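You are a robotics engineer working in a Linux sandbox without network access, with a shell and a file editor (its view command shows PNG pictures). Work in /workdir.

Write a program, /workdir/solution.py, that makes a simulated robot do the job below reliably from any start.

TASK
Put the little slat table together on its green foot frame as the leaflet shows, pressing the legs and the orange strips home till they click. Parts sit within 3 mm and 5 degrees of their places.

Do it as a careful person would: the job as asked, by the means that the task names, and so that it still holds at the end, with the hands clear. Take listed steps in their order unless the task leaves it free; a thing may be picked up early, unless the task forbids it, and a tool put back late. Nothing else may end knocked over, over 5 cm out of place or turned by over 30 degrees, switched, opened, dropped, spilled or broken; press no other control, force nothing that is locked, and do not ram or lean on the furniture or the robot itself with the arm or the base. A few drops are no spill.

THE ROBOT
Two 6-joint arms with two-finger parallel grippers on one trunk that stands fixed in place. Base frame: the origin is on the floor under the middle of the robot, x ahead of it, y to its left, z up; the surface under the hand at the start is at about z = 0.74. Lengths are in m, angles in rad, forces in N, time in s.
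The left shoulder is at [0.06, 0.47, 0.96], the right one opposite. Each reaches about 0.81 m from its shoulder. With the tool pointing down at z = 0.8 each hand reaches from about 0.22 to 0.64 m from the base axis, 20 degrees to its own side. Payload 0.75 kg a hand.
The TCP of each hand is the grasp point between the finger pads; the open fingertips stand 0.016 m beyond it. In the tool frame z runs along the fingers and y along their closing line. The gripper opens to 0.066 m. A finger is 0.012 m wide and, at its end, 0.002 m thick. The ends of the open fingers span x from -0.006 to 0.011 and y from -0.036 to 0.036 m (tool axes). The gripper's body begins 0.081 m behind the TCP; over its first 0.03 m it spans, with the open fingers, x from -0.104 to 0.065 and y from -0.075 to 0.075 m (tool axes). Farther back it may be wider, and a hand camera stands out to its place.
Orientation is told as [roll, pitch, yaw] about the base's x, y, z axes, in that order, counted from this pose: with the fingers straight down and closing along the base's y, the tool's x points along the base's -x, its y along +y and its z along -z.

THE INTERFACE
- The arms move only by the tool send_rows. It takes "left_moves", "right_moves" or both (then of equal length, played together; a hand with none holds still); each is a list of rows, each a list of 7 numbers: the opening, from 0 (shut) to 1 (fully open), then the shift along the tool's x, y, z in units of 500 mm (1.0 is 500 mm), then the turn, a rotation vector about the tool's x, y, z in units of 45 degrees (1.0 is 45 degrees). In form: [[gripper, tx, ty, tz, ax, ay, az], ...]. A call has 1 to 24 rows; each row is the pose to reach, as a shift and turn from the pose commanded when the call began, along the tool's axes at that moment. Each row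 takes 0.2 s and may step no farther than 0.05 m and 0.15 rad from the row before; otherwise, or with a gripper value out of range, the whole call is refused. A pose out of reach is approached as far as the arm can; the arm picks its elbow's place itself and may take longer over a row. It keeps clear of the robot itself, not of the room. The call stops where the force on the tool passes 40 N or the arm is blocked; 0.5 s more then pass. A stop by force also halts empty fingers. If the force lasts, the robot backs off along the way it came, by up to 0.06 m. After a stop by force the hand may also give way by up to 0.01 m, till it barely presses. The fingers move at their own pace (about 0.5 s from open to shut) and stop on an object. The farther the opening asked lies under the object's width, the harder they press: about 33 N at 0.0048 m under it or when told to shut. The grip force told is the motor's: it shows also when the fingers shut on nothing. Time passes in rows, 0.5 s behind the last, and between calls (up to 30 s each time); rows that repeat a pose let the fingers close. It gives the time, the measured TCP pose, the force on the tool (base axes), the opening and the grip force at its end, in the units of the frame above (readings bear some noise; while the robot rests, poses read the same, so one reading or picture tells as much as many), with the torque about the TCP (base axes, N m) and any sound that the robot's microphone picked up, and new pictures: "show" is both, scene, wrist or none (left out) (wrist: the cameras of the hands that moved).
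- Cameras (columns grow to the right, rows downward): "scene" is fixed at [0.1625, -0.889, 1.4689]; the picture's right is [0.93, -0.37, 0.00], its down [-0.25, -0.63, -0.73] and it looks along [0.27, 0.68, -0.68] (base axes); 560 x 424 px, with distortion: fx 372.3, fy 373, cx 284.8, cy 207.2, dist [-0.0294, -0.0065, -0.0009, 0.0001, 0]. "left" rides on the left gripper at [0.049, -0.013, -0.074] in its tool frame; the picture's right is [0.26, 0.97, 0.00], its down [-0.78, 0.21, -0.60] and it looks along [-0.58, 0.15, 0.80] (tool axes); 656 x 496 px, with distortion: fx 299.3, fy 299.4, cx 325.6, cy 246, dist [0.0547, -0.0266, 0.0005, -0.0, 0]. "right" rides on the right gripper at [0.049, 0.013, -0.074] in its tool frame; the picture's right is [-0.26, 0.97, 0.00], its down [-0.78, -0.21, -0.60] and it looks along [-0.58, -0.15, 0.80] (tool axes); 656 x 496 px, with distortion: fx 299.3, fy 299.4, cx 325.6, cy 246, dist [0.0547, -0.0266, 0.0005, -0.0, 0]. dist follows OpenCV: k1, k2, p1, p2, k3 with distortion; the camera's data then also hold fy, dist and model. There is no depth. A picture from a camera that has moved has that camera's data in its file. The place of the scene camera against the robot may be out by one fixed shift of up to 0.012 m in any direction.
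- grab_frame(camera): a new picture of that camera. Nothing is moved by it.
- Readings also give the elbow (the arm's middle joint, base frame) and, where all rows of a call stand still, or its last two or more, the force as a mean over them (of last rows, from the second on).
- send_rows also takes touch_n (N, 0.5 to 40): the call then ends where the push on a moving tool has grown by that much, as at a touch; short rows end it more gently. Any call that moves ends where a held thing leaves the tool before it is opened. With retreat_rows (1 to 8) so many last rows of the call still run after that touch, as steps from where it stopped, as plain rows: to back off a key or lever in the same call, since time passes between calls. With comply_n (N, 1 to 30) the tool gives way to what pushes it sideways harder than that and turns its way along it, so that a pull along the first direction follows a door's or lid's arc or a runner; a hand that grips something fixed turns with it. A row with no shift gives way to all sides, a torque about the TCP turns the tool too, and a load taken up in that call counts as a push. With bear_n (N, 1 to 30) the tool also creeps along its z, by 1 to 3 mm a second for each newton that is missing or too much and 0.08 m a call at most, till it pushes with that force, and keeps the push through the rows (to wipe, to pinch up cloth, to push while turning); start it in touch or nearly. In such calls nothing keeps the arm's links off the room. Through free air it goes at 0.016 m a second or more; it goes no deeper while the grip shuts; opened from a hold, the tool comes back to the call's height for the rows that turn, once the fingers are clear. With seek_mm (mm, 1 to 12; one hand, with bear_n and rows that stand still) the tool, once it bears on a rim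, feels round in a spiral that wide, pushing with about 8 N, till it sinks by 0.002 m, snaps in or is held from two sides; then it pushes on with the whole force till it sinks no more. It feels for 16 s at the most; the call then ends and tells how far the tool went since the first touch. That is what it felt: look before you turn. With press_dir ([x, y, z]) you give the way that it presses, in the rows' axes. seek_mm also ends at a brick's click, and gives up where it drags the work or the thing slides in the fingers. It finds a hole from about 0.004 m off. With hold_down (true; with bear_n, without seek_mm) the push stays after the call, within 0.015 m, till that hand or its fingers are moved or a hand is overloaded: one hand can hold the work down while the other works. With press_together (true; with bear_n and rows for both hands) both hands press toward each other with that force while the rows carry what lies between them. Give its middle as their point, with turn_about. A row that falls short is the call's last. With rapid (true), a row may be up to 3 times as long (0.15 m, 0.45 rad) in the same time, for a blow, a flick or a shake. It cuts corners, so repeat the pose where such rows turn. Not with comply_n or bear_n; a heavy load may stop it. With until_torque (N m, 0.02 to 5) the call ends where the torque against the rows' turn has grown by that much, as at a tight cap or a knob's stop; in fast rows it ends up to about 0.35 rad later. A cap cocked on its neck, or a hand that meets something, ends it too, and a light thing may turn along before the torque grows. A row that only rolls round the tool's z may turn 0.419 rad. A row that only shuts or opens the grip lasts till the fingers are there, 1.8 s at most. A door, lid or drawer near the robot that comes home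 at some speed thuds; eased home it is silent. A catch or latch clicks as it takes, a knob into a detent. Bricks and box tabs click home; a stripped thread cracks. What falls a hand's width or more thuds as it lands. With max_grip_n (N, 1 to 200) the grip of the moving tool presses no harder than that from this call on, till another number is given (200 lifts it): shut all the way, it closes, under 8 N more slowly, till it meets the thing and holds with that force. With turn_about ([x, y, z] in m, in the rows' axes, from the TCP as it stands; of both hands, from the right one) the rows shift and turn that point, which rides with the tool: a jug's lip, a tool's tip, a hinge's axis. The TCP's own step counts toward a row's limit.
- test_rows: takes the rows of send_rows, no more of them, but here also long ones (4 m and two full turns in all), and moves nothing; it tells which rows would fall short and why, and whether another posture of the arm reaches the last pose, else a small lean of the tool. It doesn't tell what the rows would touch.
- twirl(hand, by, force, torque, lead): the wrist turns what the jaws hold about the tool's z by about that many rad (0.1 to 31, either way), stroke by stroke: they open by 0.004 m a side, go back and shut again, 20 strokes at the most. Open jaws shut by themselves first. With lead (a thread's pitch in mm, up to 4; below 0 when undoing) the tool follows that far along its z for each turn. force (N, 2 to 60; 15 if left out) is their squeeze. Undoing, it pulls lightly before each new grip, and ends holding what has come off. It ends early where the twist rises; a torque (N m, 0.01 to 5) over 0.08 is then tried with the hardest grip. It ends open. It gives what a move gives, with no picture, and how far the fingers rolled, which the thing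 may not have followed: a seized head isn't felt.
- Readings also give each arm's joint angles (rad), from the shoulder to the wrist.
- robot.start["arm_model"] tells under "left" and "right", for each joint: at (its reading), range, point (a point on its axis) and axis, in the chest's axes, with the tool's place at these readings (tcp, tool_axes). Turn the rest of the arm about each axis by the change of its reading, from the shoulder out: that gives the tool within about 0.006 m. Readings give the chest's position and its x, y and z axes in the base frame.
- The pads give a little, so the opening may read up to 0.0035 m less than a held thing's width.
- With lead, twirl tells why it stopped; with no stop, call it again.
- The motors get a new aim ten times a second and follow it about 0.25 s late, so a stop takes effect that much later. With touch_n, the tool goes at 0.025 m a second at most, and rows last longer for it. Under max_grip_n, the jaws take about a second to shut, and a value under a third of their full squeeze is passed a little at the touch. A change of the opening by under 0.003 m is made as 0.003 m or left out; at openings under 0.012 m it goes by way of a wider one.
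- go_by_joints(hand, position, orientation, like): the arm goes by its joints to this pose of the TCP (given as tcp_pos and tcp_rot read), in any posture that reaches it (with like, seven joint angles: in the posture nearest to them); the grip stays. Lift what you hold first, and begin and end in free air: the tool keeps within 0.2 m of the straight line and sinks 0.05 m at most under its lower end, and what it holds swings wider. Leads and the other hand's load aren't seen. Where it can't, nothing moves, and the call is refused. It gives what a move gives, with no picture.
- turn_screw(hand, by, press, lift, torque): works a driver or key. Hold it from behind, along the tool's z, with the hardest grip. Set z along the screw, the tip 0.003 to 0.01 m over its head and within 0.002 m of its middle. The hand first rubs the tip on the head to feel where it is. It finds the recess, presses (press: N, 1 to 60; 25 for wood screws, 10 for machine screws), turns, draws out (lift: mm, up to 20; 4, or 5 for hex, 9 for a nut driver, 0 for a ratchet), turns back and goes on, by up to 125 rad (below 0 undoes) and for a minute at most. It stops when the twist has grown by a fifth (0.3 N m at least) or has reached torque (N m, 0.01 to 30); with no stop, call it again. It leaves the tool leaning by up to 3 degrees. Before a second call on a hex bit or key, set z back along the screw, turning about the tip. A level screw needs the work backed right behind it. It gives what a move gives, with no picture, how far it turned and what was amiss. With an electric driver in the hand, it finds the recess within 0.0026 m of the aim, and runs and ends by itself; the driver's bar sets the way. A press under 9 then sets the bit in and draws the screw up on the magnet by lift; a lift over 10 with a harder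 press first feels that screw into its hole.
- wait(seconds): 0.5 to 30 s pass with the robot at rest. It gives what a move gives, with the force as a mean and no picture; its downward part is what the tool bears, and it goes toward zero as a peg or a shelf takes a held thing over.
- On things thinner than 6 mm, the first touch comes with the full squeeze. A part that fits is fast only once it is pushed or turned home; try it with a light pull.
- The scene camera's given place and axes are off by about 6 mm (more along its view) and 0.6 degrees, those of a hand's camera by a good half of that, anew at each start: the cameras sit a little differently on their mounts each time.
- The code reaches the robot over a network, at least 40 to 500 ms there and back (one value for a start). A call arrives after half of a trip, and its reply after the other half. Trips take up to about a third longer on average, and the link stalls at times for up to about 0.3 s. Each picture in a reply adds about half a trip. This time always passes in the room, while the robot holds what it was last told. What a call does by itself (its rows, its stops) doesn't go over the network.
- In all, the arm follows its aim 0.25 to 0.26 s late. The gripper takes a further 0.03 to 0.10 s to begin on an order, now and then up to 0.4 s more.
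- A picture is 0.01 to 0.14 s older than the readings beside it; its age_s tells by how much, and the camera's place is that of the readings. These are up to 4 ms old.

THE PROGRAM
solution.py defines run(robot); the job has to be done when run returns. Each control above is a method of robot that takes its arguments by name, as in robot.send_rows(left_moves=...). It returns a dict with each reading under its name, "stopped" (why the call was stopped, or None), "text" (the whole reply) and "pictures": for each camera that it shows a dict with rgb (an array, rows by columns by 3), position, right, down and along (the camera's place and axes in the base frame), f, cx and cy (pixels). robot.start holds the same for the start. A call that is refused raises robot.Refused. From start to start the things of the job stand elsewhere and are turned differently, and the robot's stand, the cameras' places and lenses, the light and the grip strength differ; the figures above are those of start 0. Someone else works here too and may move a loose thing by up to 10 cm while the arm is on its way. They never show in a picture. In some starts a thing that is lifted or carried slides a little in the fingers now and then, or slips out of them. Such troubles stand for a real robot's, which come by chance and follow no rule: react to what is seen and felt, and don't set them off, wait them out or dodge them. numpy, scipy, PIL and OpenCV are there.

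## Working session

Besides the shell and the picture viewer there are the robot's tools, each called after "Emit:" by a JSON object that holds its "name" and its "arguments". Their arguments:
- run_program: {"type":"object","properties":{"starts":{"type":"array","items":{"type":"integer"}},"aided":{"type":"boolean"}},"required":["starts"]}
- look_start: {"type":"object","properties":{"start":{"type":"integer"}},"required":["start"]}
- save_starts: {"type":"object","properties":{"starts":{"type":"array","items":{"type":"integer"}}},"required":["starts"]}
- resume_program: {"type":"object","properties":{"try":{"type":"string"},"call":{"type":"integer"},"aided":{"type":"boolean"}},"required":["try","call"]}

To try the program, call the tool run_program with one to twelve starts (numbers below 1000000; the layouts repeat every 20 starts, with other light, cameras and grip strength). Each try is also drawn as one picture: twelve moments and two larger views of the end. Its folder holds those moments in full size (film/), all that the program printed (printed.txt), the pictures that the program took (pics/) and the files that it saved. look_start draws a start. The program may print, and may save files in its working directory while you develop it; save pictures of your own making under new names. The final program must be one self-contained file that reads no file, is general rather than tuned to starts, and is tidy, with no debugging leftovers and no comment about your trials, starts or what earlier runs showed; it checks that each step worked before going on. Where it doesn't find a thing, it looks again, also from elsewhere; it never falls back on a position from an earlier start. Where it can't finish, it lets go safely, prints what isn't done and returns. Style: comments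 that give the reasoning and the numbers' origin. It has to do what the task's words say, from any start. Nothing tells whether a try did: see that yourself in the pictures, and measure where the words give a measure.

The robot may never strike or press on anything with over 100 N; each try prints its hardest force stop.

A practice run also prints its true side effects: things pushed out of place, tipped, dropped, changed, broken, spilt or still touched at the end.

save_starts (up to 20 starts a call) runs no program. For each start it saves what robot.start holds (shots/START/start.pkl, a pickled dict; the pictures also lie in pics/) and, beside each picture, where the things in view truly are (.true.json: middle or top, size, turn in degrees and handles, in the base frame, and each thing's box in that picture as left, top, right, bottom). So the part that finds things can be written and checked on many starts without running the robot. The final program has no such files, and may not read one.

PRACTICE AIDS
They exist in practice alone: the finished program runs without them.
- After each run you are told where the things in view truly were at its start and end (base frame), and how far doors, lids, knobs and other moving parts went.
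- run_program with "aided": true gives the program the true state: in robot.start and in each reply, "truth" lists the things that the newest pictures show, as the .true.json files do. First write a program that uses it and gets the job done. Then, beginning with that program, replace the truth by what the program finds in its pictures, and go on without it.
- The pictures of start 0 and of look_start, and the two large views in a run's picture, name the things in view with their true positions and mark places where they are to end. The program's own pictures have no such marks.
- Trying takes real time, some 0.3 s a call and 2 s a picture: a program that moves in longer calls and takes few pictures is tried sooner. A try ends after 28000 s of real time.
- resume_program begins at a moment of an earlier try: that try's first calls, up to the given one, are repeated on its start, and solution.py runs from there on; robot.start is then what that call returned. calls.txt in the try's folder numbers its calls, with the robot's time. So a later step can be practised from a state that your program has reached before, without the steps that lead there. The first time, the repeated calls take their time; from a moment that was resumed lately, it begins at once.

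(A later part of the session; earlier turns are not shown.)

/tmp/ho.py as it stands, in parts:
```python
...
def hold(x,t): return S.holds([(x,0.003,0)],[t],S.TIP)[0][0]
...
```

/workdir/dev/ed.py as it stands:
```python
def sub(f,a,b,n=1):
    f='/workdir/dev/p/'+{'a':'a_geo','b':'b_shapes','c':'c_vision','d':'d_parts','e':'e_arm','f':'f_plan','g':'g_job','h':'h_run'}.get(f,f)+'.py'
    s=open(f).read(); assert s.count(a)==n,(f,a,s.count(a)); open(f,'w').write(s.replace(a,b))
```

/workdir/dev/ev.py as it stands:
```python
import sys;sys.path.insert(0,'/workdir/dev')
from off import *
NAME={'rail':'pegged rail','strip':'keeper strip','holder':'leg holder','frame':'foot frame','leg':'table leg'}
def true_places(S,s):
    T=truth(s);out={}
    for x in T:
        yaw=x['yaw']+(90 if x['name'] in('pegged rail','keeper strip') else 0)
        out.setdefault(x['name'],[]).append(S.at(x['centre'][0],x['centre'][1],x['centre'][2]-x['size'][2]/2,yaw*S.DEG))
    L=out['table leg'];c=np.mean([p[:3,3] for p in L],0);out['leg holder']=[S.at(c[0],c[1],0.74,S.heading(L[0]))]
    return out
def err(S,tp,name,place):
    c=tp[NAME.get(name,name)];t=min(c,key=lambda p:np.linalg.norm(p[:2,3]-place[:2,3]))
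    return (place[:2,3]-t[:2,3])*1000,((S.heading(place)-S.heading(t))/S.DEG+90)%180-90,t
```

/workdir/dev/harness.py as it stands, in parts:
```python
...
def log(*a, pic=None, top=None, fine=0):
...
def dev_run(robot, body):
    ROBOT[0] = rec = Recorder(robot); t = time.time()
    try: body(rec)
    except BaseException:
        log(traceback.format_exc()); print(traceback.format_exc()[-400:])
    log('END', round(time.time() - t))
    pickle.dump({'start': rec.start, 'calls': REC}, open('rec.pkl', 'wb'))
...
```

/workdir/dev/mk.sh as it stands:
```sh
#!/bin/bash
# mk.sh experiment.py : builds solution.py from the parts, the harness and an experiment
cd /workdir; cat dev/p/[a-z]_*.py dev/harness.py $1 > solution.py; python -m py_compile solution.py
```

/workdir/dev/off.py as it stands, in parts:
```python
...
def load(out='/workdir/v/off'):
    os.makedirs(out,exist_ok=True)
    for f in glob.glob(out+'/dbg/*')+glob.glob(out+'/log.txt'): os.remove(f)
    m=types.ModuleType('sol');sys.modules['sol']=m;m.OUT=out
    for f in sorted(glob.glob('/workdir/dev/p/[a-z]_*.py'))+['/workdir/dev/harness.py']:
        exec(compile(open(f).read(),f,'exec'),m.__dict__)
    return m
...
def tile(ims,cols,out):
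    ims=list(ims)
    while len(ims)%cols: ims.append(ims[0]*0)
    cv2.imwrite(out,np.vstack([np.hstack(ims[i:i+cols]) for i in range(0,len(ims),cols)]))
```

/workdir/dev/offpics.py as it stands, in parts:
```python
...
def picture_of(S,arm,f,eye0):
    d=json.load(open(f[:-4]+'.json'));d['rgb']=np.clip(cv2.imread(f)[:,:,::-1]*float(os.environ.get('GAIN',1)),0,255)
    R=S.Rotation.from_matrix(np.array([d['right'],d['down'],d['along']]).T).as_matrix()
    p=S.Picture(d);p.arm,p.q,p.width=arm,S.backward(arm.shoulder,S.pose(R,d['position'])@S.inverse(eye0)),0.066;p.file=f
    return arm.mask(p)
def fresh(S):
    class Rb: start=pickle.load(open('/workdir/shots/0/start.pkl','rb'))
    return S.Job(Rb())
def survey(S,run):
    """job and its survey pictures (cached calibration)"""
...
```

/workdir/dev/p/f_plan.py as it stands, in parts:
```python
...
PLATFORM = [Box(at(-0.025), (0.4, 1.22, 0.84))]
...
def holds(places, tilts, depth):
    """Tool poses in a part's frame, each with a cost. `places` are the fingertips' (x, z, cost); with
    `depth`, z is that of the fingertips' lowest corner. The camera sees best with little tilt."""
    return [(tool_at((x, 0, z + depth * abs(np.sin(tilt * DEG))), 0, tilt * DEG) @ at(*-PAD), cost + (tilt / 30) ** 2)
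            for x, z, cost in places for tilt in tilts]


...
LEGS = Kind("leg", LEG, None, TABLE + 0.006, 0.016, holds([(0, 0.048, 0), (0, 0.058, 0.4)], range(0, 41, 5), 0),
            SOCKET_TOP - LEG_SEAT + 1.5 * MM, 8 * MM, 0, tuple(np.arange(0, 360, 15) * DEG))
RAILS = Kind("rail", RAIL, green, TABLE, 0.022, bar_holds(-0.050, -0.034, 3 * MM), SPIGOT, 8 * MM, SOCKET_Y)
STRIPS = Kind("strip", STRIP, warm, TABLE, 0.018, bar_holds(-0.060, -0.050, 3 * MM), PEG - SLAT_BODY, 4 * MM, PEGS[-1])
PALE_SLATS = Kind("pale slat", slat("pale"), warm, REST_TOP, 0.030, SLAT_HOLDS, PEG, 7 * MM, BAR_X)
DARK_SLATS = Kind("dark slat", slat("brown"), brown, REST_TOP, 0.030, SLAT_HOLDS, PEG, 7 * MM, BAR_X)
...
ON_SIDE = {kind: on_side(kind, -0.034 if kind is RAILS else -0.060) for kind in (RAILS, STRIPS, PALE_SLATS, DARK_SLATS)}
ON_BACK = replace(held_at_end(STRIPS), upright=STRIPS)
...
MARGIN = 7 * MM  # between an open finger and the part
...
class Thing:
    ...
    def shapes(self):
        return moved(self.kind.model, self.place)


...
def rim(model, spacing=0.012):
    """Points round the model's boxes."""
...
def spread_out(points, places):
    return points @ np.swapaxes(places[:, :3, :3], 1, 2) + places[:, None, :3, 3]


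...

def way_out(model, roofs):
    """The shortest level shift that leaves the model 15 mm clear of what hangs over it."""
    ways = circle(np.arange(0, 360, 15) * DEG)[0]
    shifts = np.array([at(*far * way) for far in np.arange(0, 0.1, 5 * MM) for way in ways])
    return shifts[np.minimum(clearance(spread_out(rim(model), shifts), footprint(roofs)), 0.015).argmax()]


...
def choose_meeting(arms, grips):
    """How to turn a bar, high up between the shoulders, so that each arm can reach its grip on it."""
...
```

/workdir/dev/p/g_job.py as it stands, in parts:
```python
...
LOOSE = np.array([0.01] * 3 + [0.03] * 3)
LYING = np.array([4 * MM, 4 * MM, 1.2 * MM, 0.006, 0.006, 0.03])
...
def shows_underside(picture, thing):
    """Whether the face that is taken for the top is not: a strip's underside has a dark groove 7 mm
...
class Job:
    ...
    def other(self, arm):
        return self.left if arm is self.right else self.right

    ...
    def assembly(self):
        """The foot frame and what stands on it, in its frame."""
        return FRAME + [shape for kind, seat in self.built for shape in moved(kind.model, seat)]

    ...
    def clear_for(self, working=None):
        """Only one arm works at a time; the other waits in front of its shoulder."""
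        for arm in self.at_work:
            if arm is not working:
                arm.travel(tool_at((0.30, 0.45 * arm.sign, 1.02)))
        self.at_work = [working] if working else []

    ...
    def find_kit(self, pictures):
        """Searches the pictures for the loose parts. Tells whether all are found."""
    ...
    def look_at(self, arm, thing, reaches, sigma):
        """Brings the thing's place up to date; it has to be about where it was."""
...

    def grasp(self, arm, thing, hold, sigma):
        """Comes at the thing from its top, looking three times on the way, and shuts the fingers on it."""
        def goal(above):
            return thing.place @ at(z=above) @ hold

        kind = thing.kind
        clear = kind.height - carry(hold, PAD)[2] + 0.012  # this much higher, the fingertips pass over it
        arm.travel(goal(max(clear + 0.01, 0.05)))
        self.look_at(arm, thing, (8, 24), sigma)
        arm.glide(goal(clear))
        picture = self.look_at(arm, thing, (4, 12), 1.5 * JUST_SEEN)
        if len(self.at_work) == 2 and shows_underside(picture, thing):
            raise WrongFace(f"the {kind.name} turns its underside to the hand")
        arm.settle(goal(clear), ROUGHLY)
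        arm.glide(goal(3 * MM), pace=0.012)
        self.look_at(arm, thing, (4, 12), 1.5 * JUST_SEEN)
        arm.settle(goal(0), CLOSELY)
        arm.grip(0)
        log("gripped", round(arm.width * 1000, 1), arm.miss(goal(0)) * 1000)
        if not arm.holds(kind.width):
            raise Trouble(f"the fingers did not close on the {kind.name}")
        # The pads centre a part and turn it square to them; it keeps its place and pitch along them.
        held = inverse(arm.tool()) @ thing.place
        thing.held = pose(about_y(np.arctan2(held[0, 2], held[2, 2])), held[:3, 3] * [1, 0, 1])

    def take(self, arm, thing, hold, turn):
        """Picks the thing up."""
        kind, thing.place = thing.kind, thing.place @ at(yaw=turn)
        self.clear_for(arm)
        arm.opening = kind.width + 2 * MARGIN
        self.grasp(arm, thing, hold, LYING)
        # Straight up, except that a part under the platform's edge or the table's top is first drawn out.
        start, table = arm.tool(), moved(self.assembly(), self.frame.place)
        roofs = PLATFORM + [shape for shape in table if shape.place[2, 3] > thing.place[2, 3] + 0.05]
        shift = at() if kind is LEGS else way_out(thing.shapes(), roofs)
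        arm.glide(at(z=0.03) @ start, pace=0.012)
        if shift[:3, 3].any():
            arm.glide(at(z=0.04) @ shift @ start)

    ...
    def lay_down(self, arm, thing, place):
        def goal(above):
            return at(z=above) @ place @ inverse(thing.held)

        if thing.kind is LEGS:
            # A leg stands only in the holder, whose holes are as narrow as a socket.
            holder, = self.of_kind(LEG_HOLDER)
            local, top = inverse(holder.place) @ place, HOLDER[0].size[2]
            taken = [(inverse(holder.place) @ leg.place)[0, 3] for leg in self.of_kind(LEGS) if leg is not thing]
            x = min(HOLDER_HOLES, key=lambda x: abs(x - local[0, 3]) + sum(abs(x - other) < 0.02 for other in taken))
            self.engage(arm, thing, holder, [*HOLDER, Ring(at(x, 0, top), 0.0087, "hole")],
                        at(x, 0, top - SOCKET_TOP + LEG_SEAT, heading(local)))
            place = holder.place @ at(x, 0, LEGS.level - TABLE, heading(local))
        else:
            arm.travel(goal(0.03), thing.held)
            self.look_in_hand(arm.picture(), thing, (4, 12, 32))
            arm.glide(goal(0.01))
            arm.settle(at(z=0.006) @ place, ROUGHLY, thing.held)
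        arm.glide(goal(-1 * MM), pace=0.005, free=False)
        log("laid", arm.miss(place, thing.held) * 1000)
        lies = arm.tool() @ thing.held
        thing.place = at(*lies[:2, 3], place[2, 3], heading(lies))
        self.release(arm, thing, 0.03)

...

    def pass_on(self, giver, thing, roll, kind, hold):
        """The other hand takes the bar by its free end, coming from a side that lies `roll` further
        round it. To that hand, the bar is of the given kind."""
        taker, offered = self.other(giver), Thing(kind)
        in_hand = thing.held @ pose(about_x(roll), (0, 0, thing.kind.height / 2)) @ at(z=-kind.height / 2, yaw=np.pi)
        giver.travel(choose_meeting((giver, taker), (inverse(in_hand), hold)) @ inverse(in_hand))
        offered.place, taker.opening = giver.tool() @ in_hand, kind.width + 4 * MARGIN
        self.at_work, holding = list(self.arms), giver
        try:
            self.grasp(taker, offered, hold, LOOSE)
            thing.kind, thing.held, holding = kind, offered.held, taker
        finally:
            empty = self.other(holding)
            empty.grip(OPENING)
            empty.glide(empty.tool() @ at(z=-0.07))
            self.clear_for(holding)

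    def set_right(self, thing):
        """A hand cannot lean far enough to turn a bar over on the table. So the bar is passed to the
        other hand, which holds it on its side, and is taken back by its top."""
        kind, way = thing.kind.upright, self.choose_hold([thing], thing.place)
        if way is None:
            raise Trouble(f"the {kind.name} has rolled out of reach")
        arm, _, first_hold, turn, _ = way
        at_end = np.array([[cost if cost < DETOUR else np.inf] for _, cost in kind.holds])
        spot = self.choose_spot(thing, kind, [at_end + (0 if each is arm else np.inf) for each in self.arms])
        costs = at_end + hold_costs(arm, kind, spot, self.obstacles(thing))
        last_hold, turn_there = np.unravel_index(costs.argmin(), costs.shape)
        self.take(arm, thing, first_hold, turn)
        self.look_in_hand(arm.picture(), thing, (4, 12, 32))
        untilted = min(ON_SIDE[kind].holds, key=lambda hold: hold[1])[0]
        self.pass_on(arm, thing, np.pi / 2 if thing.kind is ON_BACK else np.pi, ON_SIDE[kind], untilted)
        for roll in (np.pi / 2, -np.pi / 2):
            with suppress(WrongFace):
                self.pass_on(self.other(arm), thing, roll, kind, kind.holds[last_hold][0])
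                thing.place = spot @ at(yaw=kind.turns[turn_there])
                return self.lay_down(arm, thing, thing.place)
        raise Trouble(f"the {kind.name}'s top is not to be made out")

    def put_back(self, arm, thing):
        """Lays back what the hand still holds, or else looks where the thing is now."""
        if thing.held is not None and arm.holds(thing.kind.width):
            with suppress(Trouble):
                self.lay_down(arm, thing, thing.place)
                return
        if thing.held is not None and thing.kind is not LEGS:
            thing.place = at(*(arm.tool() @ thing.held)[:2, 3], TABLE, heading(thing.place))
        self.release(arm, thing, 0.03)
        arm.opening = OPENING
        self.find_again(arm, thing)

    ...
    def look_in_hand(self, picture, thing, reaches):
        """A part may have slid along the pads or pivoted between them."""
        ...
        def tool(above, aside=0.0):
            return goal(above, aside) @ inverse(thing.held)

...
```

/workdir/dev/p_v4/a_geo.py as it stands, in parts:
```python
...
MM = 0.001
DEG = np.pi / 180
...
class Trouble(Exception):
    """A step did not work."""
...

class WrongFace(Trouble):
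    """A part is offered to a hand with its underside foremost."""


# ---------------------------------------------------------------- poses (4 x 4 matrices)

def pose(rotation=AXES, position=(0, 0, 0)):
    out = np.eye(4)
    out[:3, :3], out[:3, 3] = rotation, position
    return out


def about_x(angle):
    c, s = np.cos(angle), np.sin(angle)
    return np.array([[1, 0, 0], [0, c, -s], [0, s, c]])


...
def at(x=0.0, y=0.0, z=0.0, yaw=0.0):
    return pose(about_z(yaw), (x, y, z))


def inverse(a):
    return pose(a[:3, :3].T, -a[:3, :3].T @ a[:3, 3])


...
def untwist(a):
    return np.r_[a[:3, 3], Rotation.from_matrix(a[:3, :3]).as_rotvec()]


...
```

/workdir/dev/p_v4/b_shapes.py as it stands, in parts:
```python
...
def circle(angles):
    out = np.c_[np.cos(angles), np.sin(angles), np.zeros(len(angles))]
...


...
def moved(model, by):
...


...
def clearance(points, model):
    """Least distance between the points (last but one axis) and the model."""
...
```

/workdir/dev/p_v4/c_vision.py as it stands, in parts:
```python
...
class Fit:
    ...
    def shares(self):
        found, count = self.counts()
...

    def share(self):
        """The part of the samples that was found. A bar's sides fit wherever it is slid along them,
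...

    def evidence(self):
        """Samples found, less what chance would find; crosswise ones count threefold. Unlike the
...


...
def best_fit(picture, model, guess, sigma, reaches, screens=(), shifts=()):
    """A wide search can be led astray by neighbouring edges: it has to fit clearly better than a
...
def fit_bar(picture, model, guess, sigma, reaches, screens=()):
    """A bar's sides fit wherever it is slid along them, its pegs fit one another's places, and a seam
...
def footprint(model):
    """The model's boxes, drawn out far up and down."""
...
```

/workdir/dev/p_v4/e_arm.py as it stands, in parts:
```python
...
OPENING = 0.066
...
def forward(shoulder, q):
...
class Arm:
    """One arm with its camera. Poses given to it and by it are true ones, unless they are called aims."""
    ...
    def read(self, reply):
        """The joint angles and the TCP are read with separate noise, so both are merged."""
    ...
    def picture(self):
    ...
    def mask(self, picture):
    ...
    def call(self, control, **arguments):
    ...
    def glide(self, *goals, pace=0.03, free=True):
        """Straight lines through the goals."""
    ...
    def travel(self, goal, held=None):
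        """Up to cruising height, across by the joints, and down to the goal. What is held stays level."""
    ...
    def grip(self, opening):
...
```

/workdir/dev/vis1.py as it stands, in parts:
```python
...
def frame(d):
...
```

```bash
cd /workdir; cat dev/harness.py; cat dev/xe.py dev/xf.py
```

```text
# ---- development harness (not part of the final program)
import pickle, os, time, traceback
np.set_printoptions(precision=3, formatter={'float': lambda v: '%.1f' % v}, suppress=True, linewidth=200)
REC = []; NPIC = [0]; OUT = globals().get('OUT', '.'); QUIET = [False]
def _overlay(pic, fits, sc=1.5):
    im = cv2.resize(np.clip(pic.rgb[:, :, ::-1], 0, 255).astype(np.uint8), None, fx=sc, fy=sc, interpolation=cv2.INTER_CUBIC)
    cv2.drawContours(im, cv2.findContours(cv2.resize(pic.covered, None, fx=sc, fy=sc, interpolation=cv2.INTER_NEAREST), cv2.RETR_LIST, cv2.CHAIN_APPROX_NONE)[0], -1, (255, 200, 0), 1)
    for f in fits:
        if f is None or len(f.points) == 0: continue
        for u, ok in zip(pic.project(carry(f.pose, f.points)), f.found):
            cv2.circle(im, tuple(np.round(((u + .5) * sc - .5) * 8).astype(int)), 9, (255, 0, 255) if ok else (0, 255, 255), -1, cv2.LINE_AA, 3)
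    return im
def log(*a, pic=None, top=None, fine=0):
    if fine == 2:
        with open(OUT + '/drive.pkl', 'ab') as f: pickle.dump(a, f)
        return
    tag = ''
    if pic is not None or top is not None:
        NPIC[0] += 1; tag = f'[{NPIC[0]:03d}]'; os.makedirs(OUT + '/dbg', exist_ok=True)
        im = _overlay(pic[0], pic[1:]) if pic is not None else cv2.resize(np.clip(top.rgb[::-1, ::-1, ::-1], 0, 255).astype(np.uint8), None, fx=2, fy=2)
        cv2.imwrite(f'{OUT}/dbg/{NPIC[0]:03d}.jpg', im)
        if pic is not None:
            P = pic[0]
            with open(f'{OUT}/dbg/{NPIC[0]:03d}.pkl', 'wb') as f: pickle.dump(dict(what=a[:2], call=max(i for i, r in enumerate(REC) if r and r[0] == 'grab_frame'), covered=np.packbits(P.covered), camera=P.arm.camera(P), eye=P.arm.eye, width=P.width, poses=[x.pose for x in pic[1:]], args=[_plain(getattr(x, 'args', None)) for x in pic[1:]]), f)
    with open(OUT + '/log.txt', 'a') as f: print(f'#{len(REC)}', *a, tag, file=f)
class Recorder:
    """Records all replies; the first ones may come from an earlier record."""
    def __init__(self, robot, earlier=None, upto=0):
        self.robot, self.earlier, self.upto = robot, earlier, upto
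        self.start = earlier['start'] if earlier else robot.start
        self.Refused = getattr(robot, 'Refused', Exception)
    def __getattr__(self, name):
        def call(**kw):
            if self.earlier and len(REC) < self.upto:
                n, k, r = self.earlier['calls'][len(REC)]
                assert n == name, (len(REC), n, name)
            else:
                r = getattr(self.robot, name)(**kw)
            REC.append((name, kw, r))
            if r.get('stopped'): log('STOPPED', r['stopped'][:200])
            snd = [l for l in r['text'].split('\n') if 'sound' in l.lower() or 'heard' in l.lower()]
            if snd: log('SOUND', snd)
            return r
        return call
class _P(pickle.Pickler):
    def persistent_id(self, o):
        if isinstance(o, Recorder) or o is ROBOT[0]: return '@robot'
        for i, (_, seats) in enumerate(STEPS):
            for j, seat in enumerate(seats):
                if o is seat: return f'@seat {i} {j}'
        if isinstance(o, (type, Kind)) or callable(o):
            for k, v in globals().items():
                if v is o and k not in ('np', 'cv2'): return k
class _U(pickle.Unpickler):
    def persistent_load(self, k): return ROBOT[0] if k == '@robot' else STEPS[int(k.split()[1])][1][int(k.split()[2])] if k.startswith('@seat') else globals()[k]
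ROBOT = [0]
def checkpoint(job):
    os.makedirs(OUT + '/ck', exist_ok=True); log('CHECKPOINT')
    with open(f'{OUT}/ck/{len(REC)}.pkl', 'wb') as f: _P(f).dump(job)
def restore(run, call):
    """the job as it was at that call of an earlier try"""
    with open(f'/workdir/runs/{run}/ck/{call}.pkl', 'rb') as f: job = _U(f).load()
    REC.extend([None] * call); return job
def dev_run(robot, body):
    ROBOT[0] = rec = Recorder(robot); t = time.time()
    try: body(rec)
    except BaseException:
        log(traceback.format_exc()); print(traceback.format_exc()[-400:])
    log('END', round(time.time() - t))
    pickle.dump({'start': rec.start, 'calls': REC}, open('rec.pkl', 'wb'))
_fit_model = fit_model
def fit_model(picture, model, guess, sigma, reach, screens=()):
    fit = _fit_model(picture, model, guess, sigma, reach, screens); fit.args = (model, guess, sigma, reach, screens); return fit
def tr(arm, names, above=0.0):
    T = arm.reply.get('truth') or []
    for x in (T if isinstance(T, list) else T.get('things', [])):
        if any(n in x['name'] for n in names) and x['centre'][2] > above: log('   truth', x['name'], np.array(x['centre']) * 1000, x.get('yaw'))
def _plain(a):
    if a is None: return None
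    f = lambda m: [(type(s).__name__, s.__dict__) for s in m]
    return (f(a[0]), a[1], a[2], a[3], f(a[4]))
def roll_over(job, thing, times):
    kind=thing.kind
    way=job.choose_hold([thing],thing.place)
    arm,_,hold,turn,_=way
    best=min([h for h in kind.holds if h[1]<DETOUR],key=lambda h:h[1])
    job.take(arm,thing,hold,turn)
    job.look_in_hand(arm.picture(),thing,(4,12,32))
    home=thing.place
    side=ON_SIDE[kind]
    job.pass_on(arm,thing,np.pi/2,side,min(side.holds,key=lambda h:h[1])[0])
    other=job.other(arm)
    global shows_underside
    keep=shows_underside; shows_underside=lambda *a:False
    if times==2:
        job.pass_on(other,thing,-np.pi/2,ON_BA205,hold)
    else:
        job.pass_on(other,thing,np.pi,side,min(side.holds,key=lambda h:h[1]+ (0 if np.isfinite(reach_costs(arm,(home@h[0])[None])[0]) else 99))[0])
    shows_underside=keep
    job.lay_down(arm,thing,home)
    thing.kind=kind
    log('=== ROLLED',kind.name,times)
    job.recover(arm,thing)
    log('=== RECOVERED',thing.kind.name,thing.kind.upright)
def body(robot):
    job=restore('022_start318',205);job.site=job.frame.place
    for arm in job.arms: arm.robot=robot
    for th in job.of_kind(RAILS):
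        for _ in range(3):
            try:
                roll_over(job,th,1);break
            except Trouble as t:
                log('harness',t);job.recover(job.at_work[0],th)
    job.build()
    job.clear_for()
def run(robot): dev_run(robot, body)
def body(robot):
    job=Job(robot);job.get_bearings()
def run(robot): dev_run(robot, body)
```

```bash
cd /workdir; cat > dev/t_809.py <<'E'
import sys,time;sys.path.insert(0,'/workdir/dev')
from offpics import *
S=load('/workdir/v/off0');np.set_printoptions(precision=1,suppress=True);at=S.at;DEG=S.DEG;MM=S.MM;inv=S.inverse
S.REC.append(('grab_frame',0,0))
run='035_start809'
job,pics=survey(S,run);job.find_kit(pics)
eye0={a.side:a.eye for a in fresh(S).arms}
def pic(n,side,w):
    arm=getattr(job,side);p=picture_of(S,arm,f'/workdir/runs/{run}/pics/{n}_{side}.png',eye0[side]);p.width=w;return arm.mask(p)
R=S.RAILS;arm=job.right
print('errors',job.right.errors*1000,job.left.errors*1000)
for n in (290,299):
    p=pic(n,'right',.05);res=[]
    for k,(h,c) in enumerate(R.holds):
        if c>=S.DETOUR: continue
        guess=inv(arm.eye)@inv(at(z=.05)@h)
        f=S.best_fit(p,R.model,guess,S.LOOSE,(8,24,48))
        res.append((f.evidence(),k,f,guess))
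    res.sort(key=lambda r:-r[0])
    for e,k,f,g in res[:5]: print(n,k,S.untwist(R.holds[k][0]@inv(S.pose(S.FINGERS_DOWN)))[[0,4]]*1000,round(e),np.r_[f.share(),f.shares()]*100,S.untwist(inv(g)@f.pose)*1000)
    S.log('x',pic=(p,res[0][2]))
    best=res[0][2].pose
    k=min(range(20),key=lambda k:np.linalg.norm(S.untwist(at(z=.05)@R.holds[k][0]@arm.eye@best)*[1,1,1,.1,.3,.1]))
    g=inv(arm.eye)@inv(at(z=.05)@R.holds[k][0]);print('likely hold',k,S.untwist(inv(g)@best)*1000)
    f=S.fit_bar(p,R.model,g,S.LOOSE,(8,24));print('as run',np.r_[f.share(),f.shares()]*100,S.untwist(inv(g)@f.pose)*1000);S.log('x',pic=(p,f))
tile([cv2.resize(cv2.imread(f),None,fx=.75,fy=.75) for f in sorted(glob.glob('/workdir/v/off0/dbg/*.jpg'))[-4:]],2,'/workdir/v/t.png')
E
python dev/t_809.py
```

```text
errors [  0.    8.1  -8.5 -24.7  25.5 -35.4  -0.1  -0.1  -0.    1.9   0.4  -0.4  -0.6  -0.3   0.5] [  0.5  -8.2   3.7 -36.6 -22.9  34.6  -0.4   0.3  -0.2  -1.4   1.7   0.3   0.6   0.3  -0.5]
290 11 [-29.2  87.3] 32 [40.7 62.  19.4  0. ] [  8.    4.    1.9   2.5 -60.  -12.9]
290 10 [-27.8 174.5] 27 [39.8 59.9 19.7  0. ] [  2.1   4.   -0.6  -0.3  19.9 -12.3]
290 0 [-43.8 174.5] 27 [39.4 59.3 19.4  0. ] [-12.8   4.   -1.9  -0.5  16.6 -13.2]
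290 12 [-30.6   0. ] 18 [35.9 48.5 23.3  0. ] [ 20.1   3.9   5.5   2.3 -90.8 -10.4]
290 1 [-45.2  87.3] 16 [35.4 47.9 23.   0. ] [ -0.2   3.9   0.7   0.9 -12.8 -10.7]
likely hold 10 [  3.4   4.   -1.1   1.9  27.3 -13. ]
as run [39.8 59.9 19.7  0. ] [  2.1   4.   -0.6  -0.3  19.9 -12.3]
299 1 [-45.2  87.3] 263 [86.3 78.7 93.8  0. ] [  0.1  -9.5   4.4  11.9 -98.7  12.1]
299 0 [-43.8 174.5] 208 [74.1 69.  79.3  0. ] [ -4.3 -10.6   0.5 -52.8 -10.9  10.2]
299 10 [-27.8 174.5] 206 [73.7 69.4 78.   0. ] [ 11.7 -10.6   0.5 -53.7 -10.8  10.1]
299 2 [-46.6   0. ] 56 [42.1 50.9 33.3  0. ] [  4.  -11.4   1.5 -13.4 -87.3 -11.8]
299 11 [-29.2  87.3] 5 [30.7 51.6  9.7  0. ] [  8.9 -11.1  -0.  -45.7 -45.2   0.3]
likely hold 0 [ -4.4  -9.5   0.7  12.4 -11.4  11.5]
as run [74.1 69.  79.3  0. ] [ -4.3 -10.6   0.5 -52.8 -10.9  10.2]
```

View /workdir/v/t.png

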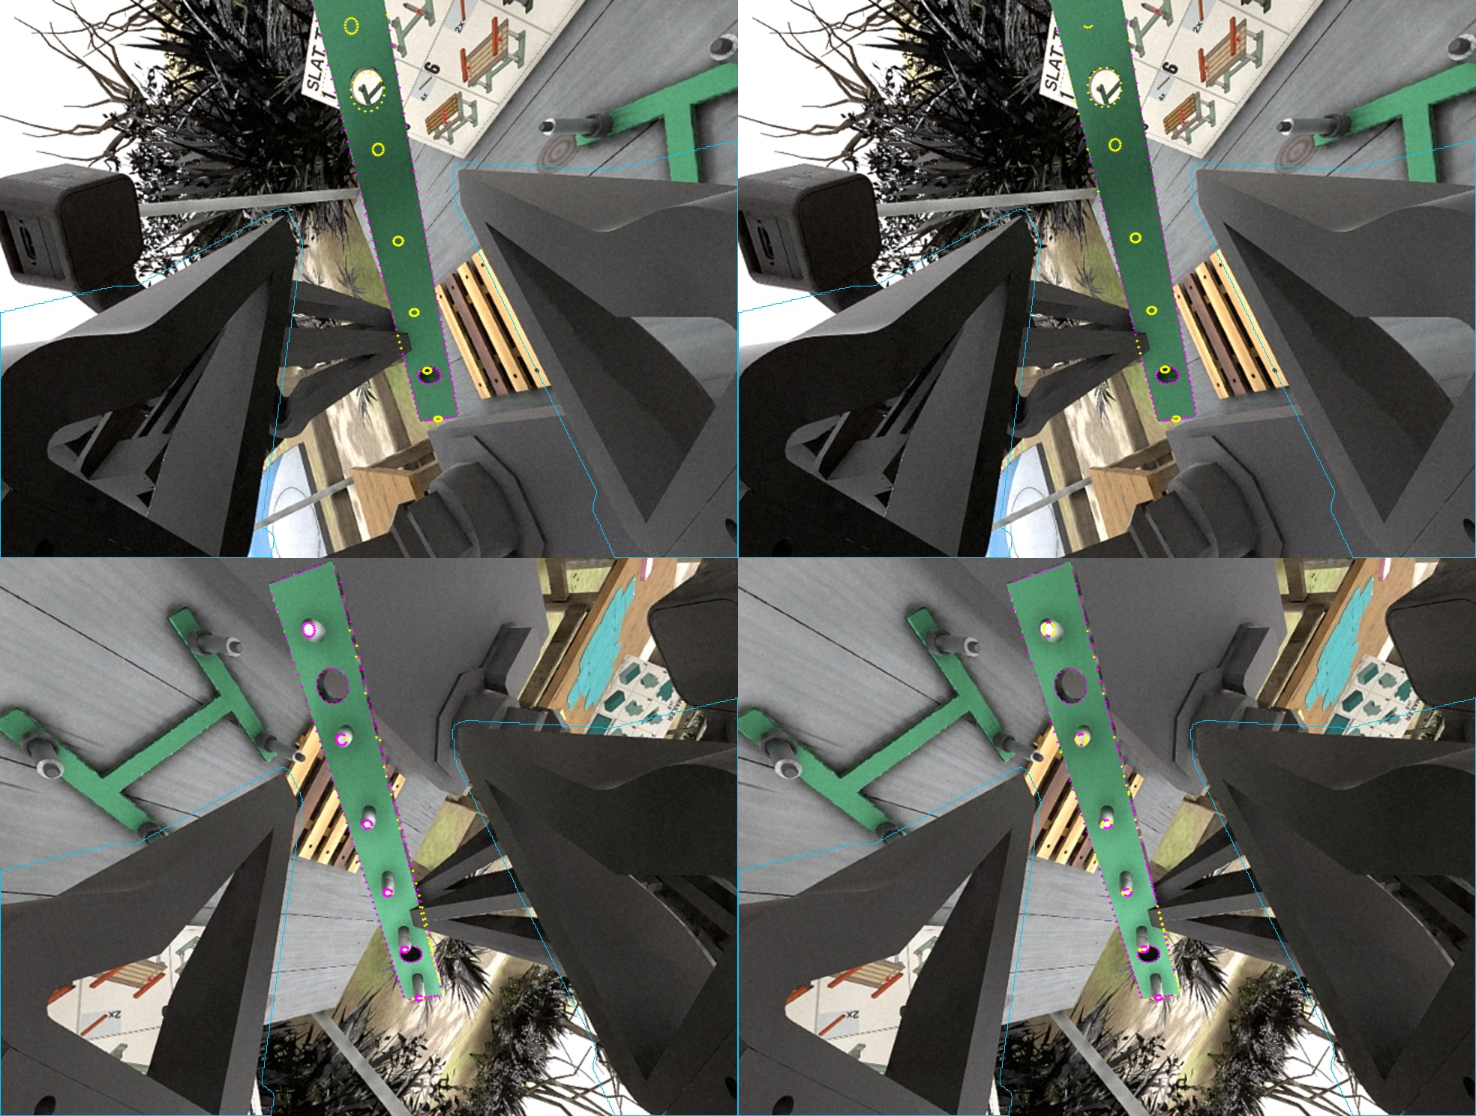

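```bash
cd /workdir/dev; python - <<'E'
from ed import sub
sub('a','''class WrongFace(Trouble):
    """A part is offered to a hand with its underside foremost."""


''','')
sub('f','''def way_out(model, roofs):
    """The shortest level shift that leaves the model 15 mm clear of what hangs over it."""
    ways = circle(np.arange(0, 360, 15) * DEG)[0]
    shifts = np.array([at(*far * way) for far in np.arange(0, 0.1, 5 * MM) for way in ways])
    return shifts[np.minimum(clearance(spread_out(rim(model), shifts), footprint(roofs)), 0.015).argmax()]
''','''def way_out(kind, place, table):
    """The shortest level shift that gets a part 15 mm clear of the platform's edge and of the table's top."""
    if kind is LEGS:
        return at()
    roofs = footprint(PLATFORM + [shape for shape in table if shape.place[2, 3] > place[2, 3] + 0.05])
    ways = circle(np.arange(0, 360, 15) * DEG)[0]
    shifts = np.array([at(*far * way) for far in np.arange(0, 0.1, 5 * MM) for way in ways])
    return shifts[np.minimum(clearance(spread_out(rim(kind.model), shifts @ place), roofs), 0.015).argmax()]
''')
sub('g','''        # Straight up, except that a part under the platform's edge or the table's top is first drawn out.
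        start, table = arm.tool(), moved(self.assembly(), self.frame.place)
        roofs = PLATFORM + [shape for shape in table if shape.place[2, 3] > thing.place[2, 3] + 0.05]
        shift = at() if kind is LEGS else way_out(thing.shapes(), roofs)
''','''        # Straight up, except that a part under an overhang is first drawn out.
        start, shift = arm.tool(), way_out(kind, thing.place, moved(self.assembly(), self.frame.place))
''')
sub('g','''            arm.travel(goal(0.03), thing.held)
            self.look_in_hand(arm.picture(), thing, (4, 12, 32))
            arm.glide(goal(0.01))
''','''            arm.travel(way_out(thing.kind, place, moved(self.assembly(), self.frame.place)) @ goal(0.03), thing.held)
            self.look_in_hand(arm.picture(), thing, (4, 12, 32))
            arm.glide(goal(0.025), goal(0.01))
''')
sub('g','''    def grasp(self, arm, thing, hold, sigma):
        """Comes at the thing from its top, looking three times on the way, and shuts the fingers on it."""
''','''    def grasp(self, arm, thing, hold, from_hand=False):
        """Comes at the thing from its top, looking three times on the way, and shuts the fingers on it.
        Where the other hand holds it up, the two arms' errors add up to a centimetre or so."""
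''')
sub('g','''        self.look_at(arm, thing, (8, 24), sigma)
''','''        self.look_at(arm, thing, *(((8, 24, 48), LOOSE) if from_hand else ((8, 24), LYING)))
''')
sub('g','''        if len(self.at_work) == 2 and shows_underside(picture, thing):
            raise WrongFace(f"the {kind.name} turns its underside to the hand")
''','''        if from_hand and shows_underside(picture, thing):
            raise Trouble(f"the {kind.name} turns its underside to the hand")
''')
sub('g','self.grasp(arm, thing, hold, LYING)','self.grasp(arm, thing, hold)')
s=open('p/g_job.py').read()
a=s.index('    def pass_on(');b=s.index('    def set_right(')
sub('g',s[a:b],'''    def pass_on(self, giver, thing, rolls, kind, hold):
        """The other hand takes the bar by its free end, coming from a side that lies further round it
        by one of the `rolls`. To that hand, the bar is of the given kind."""
        taker, offered = self.other(giver), Thing(kind)
        for roll in 2 * rolls:
            self.look_in_hand(giver.picture(), thing, (4, 12, 32))
            in_hand = thing.held @ pose(about_x(roll), (0, 0, thing.kind.height / 2)) @ at(0, 0, -kind.height / 2, np.pi)
            giver.travel(choose_meeting((giver, taker), (inverse(in_hand), hold)) @ inverse(in_hand))
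            offered.place, taker.opening = giver.tool() @ in_hand, kind.width + 4 * MARGIN
            self.at_work, holding = [giver, taker], giver
            try:
                self.grasp(taker, offered, hold, from_hand=True)
                thing.kind, thing.held, holding = kind, offered.held, taker
                self.at_work.reverse()
            except Trouble as trouble:
                log("TROUBLE", trouble)
                print(f"Passing a {kind.name} on: {trouble}.")
            empty = self.other(holding)
            empty.grip(OPENING)
            empty.glide(empty.tool() @ at(z=-0.07))
            self.clear_for(holding)
            if holding is taker:
                return
        raise Trouble(f"the other hand cannot take the {kind.name}")

''')
a=s.index('        self.look_in_hand(arm.picture(), thing, (4, 12, 32))\n        untilted');b=s.index('    def put_back(')
sub('g',s[a:b],'''        untilted = min(ON_SIDE[kind].holds, key=lambda hold: hold[1])[0]
        self.pass_on(arm, thing, [np.pi / 2 if thing.kind is ON_BACK else np.pi], ON_SIDE[kind], untilted)
        self.pass_on(self.other(arm), thing, [np.pi / 2, -np.pi / 2], kind, kind.holds[last_hold][0])
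        thing.place = spot @ at(yaw=kind.turns[turn_there])
        self.lay_down(arm, thing, thing.place)

''')
E
grep -n "WrongFace\|at_work" p/*.py; sed -n '/def pass_on/,/def recover/p' p/g_job.py; cat xd.py | head -40
```

```text
p/g_job.py:41:        self.at_work = list(self.arms)  # the arms that are not parked
p/g_job.py:67:        for arm in self.at_work:
p/g_job.py:70:        self.at_work = [working] if working else []
p/g_job.py:307:            costs = carry_costs(kind, picking, placing) + (arm not in self.at_work) / 2
p/g_job.py:329:            self.at_work, holding = [giver, taker], giver
p/g_job.py:333:                self.at_work.reverse()
p/g_job.py:385:                    self.put_back(self.at_work[0], thing)
p/g_job.py:609:                    self.put_back(self.at_work[0], thing)
    def pass_on(self, giver, thing, rolls, kind, hold):
        """The other hand takes the bar by its free end, coming from a side that lies further round it
        by one of the `rolls`. To that hand, the bar is of the given kind."""
        taker, offered = self.other(giver), Thing(kind)
        for roll in 2 * rolls:
            self.look_in_hand(giver.picture(), thing, (4, 12, 32))
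            in_hand = thing.held @ pose(about_x(roll), (0, 0, thing.kind.height / 2)) @ at(0, 0, -kind.height / 2, np.pi)
            giver.travel(choose_meeting((giver, taker), (inverse(in_hand), hold)) @ inverse(in_hand))
            offered.place, taker.opening = giver.tool() @ in_hand, kind.width + 4 * MARGIN
            self.at_work, holding = [giver, taker], giver
            try:
                self.grasp(taker, offered, hold, from_hand=True)
                thing.kind, thing.held, holding = kind, offered.held, taker
                self.at_work.reverse()
            except Trouble as trouble:
                log("TROUBLE", trouble)
                print(f"Passing a {kind.name} on: {trouble}.")
            empty = self.other(holding)
            empty.grip(OPENING)
            empty.glide(empty.tool() @ at(z=-0.07))
            self.clear_for(holding)
            if holding is taker:
                return
        raise Trouble(f"the other hand cannot take the {kind.name}")

    def set_right(self, thing):
        """A hand cannot lean far enough to turn a bar over on the table. So the bar is passed to the
        other hand, which holds it on its side, and is taken back by its top."""
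        kind, way = thing.kind.upright, self.choose_hold([thing], thing.place)
        if way is None:
            raise Trouble(f"the {kind.name} has rolled out of reach")
        arm, _, first_hold, turn, _ = way
        at_end = np.array([[cost if cost < DETOUR else np.inf] for _, cost in kind.holds])
        spot = self.choose_spot(thing, kind, [at_end + (0 if each is arm else np.inf) for each in self.arms])
        costs = at_end + hold_costs(arm, kind, spot, self.obstacles(thing))
        last_hold, turn_there = np.unravel_index(costs.argmin(), costs.shape)
        self.take(arm, thing, first_hold, turn)
        untilted = min(ON_SIDE[kind].holds, key=lambda hold: hold[1])[0]
        self.pass_on(arm, thing, [np.pi / 2 if thing.kind is ON_BACK else np.pi], ON_SIDE[kind], untilted)
        self.pass_on(self.other(arm), thing, [np.pi / 2, -np.pi / 2], kind, kind.holds[last_hold][0])
        thing.place = spot @ at(yaw=kind.turns[turn_there])
        self.lay_down(arm, thing, thing.place)

    def put_back(self, arm, thing):
        """Lays back what the hand still holds, or else looks where the thing is now."""
        if thing.held is not None and arm.holds(thing.kind.width):
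            with suppress(Trouble):
                self.lay_down(arm, thing, thing.place)
                return
        if thing.held is not None and thing.kind is not LEGS:
            thing.place = at(*(arm.tool() @ thing.held)[:2, 3], TABLE, heading(thing.place))
        self.release(arm, thing, 0.03)
        arm.opening = OPENING
        self.find_again(arm, thing)

    def recover(self, arm, thing):
def roll_over(job, thing, times):
    kind=thing.kind
    way=job.choose_hold([thing],thing.place)
    arm,_,hold,turn,_=way
    best=min([h for h in kind.holds if h[1]<DETOUR],key=lambda h:h[1])
    job.take(arm,thing,hold,turn)
    job.look_in_hand(arm.picture(),thing,(4,12,32))
    home=thing.place
    side=ON_SIDE[kind]
    job.pass_on(arm,thing,np.pi/2,side,min(side.holds,key=lambda h:h[1])[0])
    other=job.other(arm)
    global shows_underside
    keep=shows_underside; shows_underside=lambda *a:False
    if times==2:
        job.pass_on(other,thing,-np.pi/2,ON_BACK,hold)
    else:
        job.pass_on(other,thing,np.pi,side,min(side.holds,key=lambda h:h[1]+ (0 if np.isfinite(reach_costs(arm,(home@h[0])[None])[0]) else 99))[0])
    shows_underside=keep
    job.lay_down(arm,thing,home)
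    thing.kind=kind
    log('=== ROLLED',kind.name,times)
    job.recover(arm,thing)
    log('=== RECOVERED',thing.kind.name,thing.kind.upright)
def body(robot):
    job=restore('022_start307',52);job.site=None
    for arm in job.arms: arm.robot=robot
    job.make_room()
    for th,t in ((job.of_kind(STRIPS)[0],2),(job.of_kind(STRIPS)[1],1),(job.of_kind(RAILS)[0],1)):
        roll_over(job,th,t)
    checkpoint(job)
    job.clear_for()
def run(robot): dev_run(robot, body)
```

```bash
cd /workdir/dev; python - <<'E'
from ed import sub
sub('g','''            self.at_work, holding = [giver, taker], giver
            try:
                self.grasp(taker, offered, hold, from_hand=True)
                thing.kind, thing.held, holding = kind, offered.held, taker
                self.at_work.reverse()
            except Trouble as trouble:
                log("TROUBLE", trouble)
                print(f"Passing a {kind.name} on: {trouble}.")
            empty = self.other(holding)
''','''            self.at_work = [giver, taker]
            try:
                self.grasp(taker, offered, hold, from_hand=True)
                thing.kind, thing.held, self.at_work = kind, offered.held, [taker, giver]
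            except Trouble as trouble:
                log("TROUBLE", trouble)
                print(f"Passing a {kind.name} on: {trouble}.")
            holding, empty = self.at_work
''')
sub('g','''            with suppress(Trouble):
                self.lay_down(arm, thing, thing.place)
                return
''','''            with suppress(Trouble):
                self.clear_for(arm)
                self.lay_down(arm, thing, thing.place)
                return
''')
sub('g','# the arms that are not parked','# the arms that are not parked; one that holds a part comes first')
sub('g','''            in_hand = thing.held @ pose(about_x(roll), (0, 0, thing.kind.height / 2)) @ at(0, 0, -kind.height / 2, np.pi)
''','''            middle = thing.held @ at(z=thing.kind.height / 2)
            in_hand = middle @ pose(about_x(roll)) @ at(z=-kind.height / 2, yaw=np.pi)
''')
E
cat > xg.py <<'E'
import random
RNG = random.Random()
def print(*a, **k):
    import builtins
    if 'file' in k: return builtins.print(*a, **k)
    log('PRINT', *a)
    if str(a[0]).startswith(('Giving', 'Trace')) or 'Error' in str(a[0]): builtins.print(*a)
_take = Job.take
def take(self, arm, thing, hold, turn):
    _take(self, arm, thing, hold, turn)
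    if thing.kind in (RAILS, STRIPS, PALE_SLATS, DARK_SLATS) and not getattr(thing, 'tried', False):
        thing.tried = True
        if RNG.random() < 0.6: arm.drop_row = RNG.randint(2, 7)
Job.take = take
_play = Arm.play
def play(self, aims):
    k = getattr(self, 'drop_row', 0)
    if not k or len(aims) < k + 4: return _play(self, aims)
    self.drop_row = 0; mode = RNG.random() < 0.5; log('=== DROP', k, mode)
    stop = _play(self, aims[:k])
    if stop: return stop
    def send(aims, **kw):
        sc = np.array([0.5] * 3 + [np.pi / 4] * 3)
        self.call('send_rows', **{f'{self.side}_moves': [[self.opening / OPENING, *map(float, untwist(inverse(self.aim) @ a) / sc)] for a in aims]}, show='none', **kw); self.aim = aims[-1]
    if mode: send(aims[k:k + 1], max_grip_n=1)
    self.opening = self.width + 0.004
    if not self.reply['stopped']: send(aims[k + mode:k + 4], max_grip_n=200)
    self.aim, self.aim_known = forward(self.shoulder, self.q), False
    self.opening = 0; send([self.aim], max_grip_n=200)
    return 'the held thing left the tool (emulated)'
Arm.play = play
_run = run
def run(robot): dev_run(robot, _run)
E
cd ..; bash dev/mk.sh dev/xg.py
```

```text
(no output)
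```

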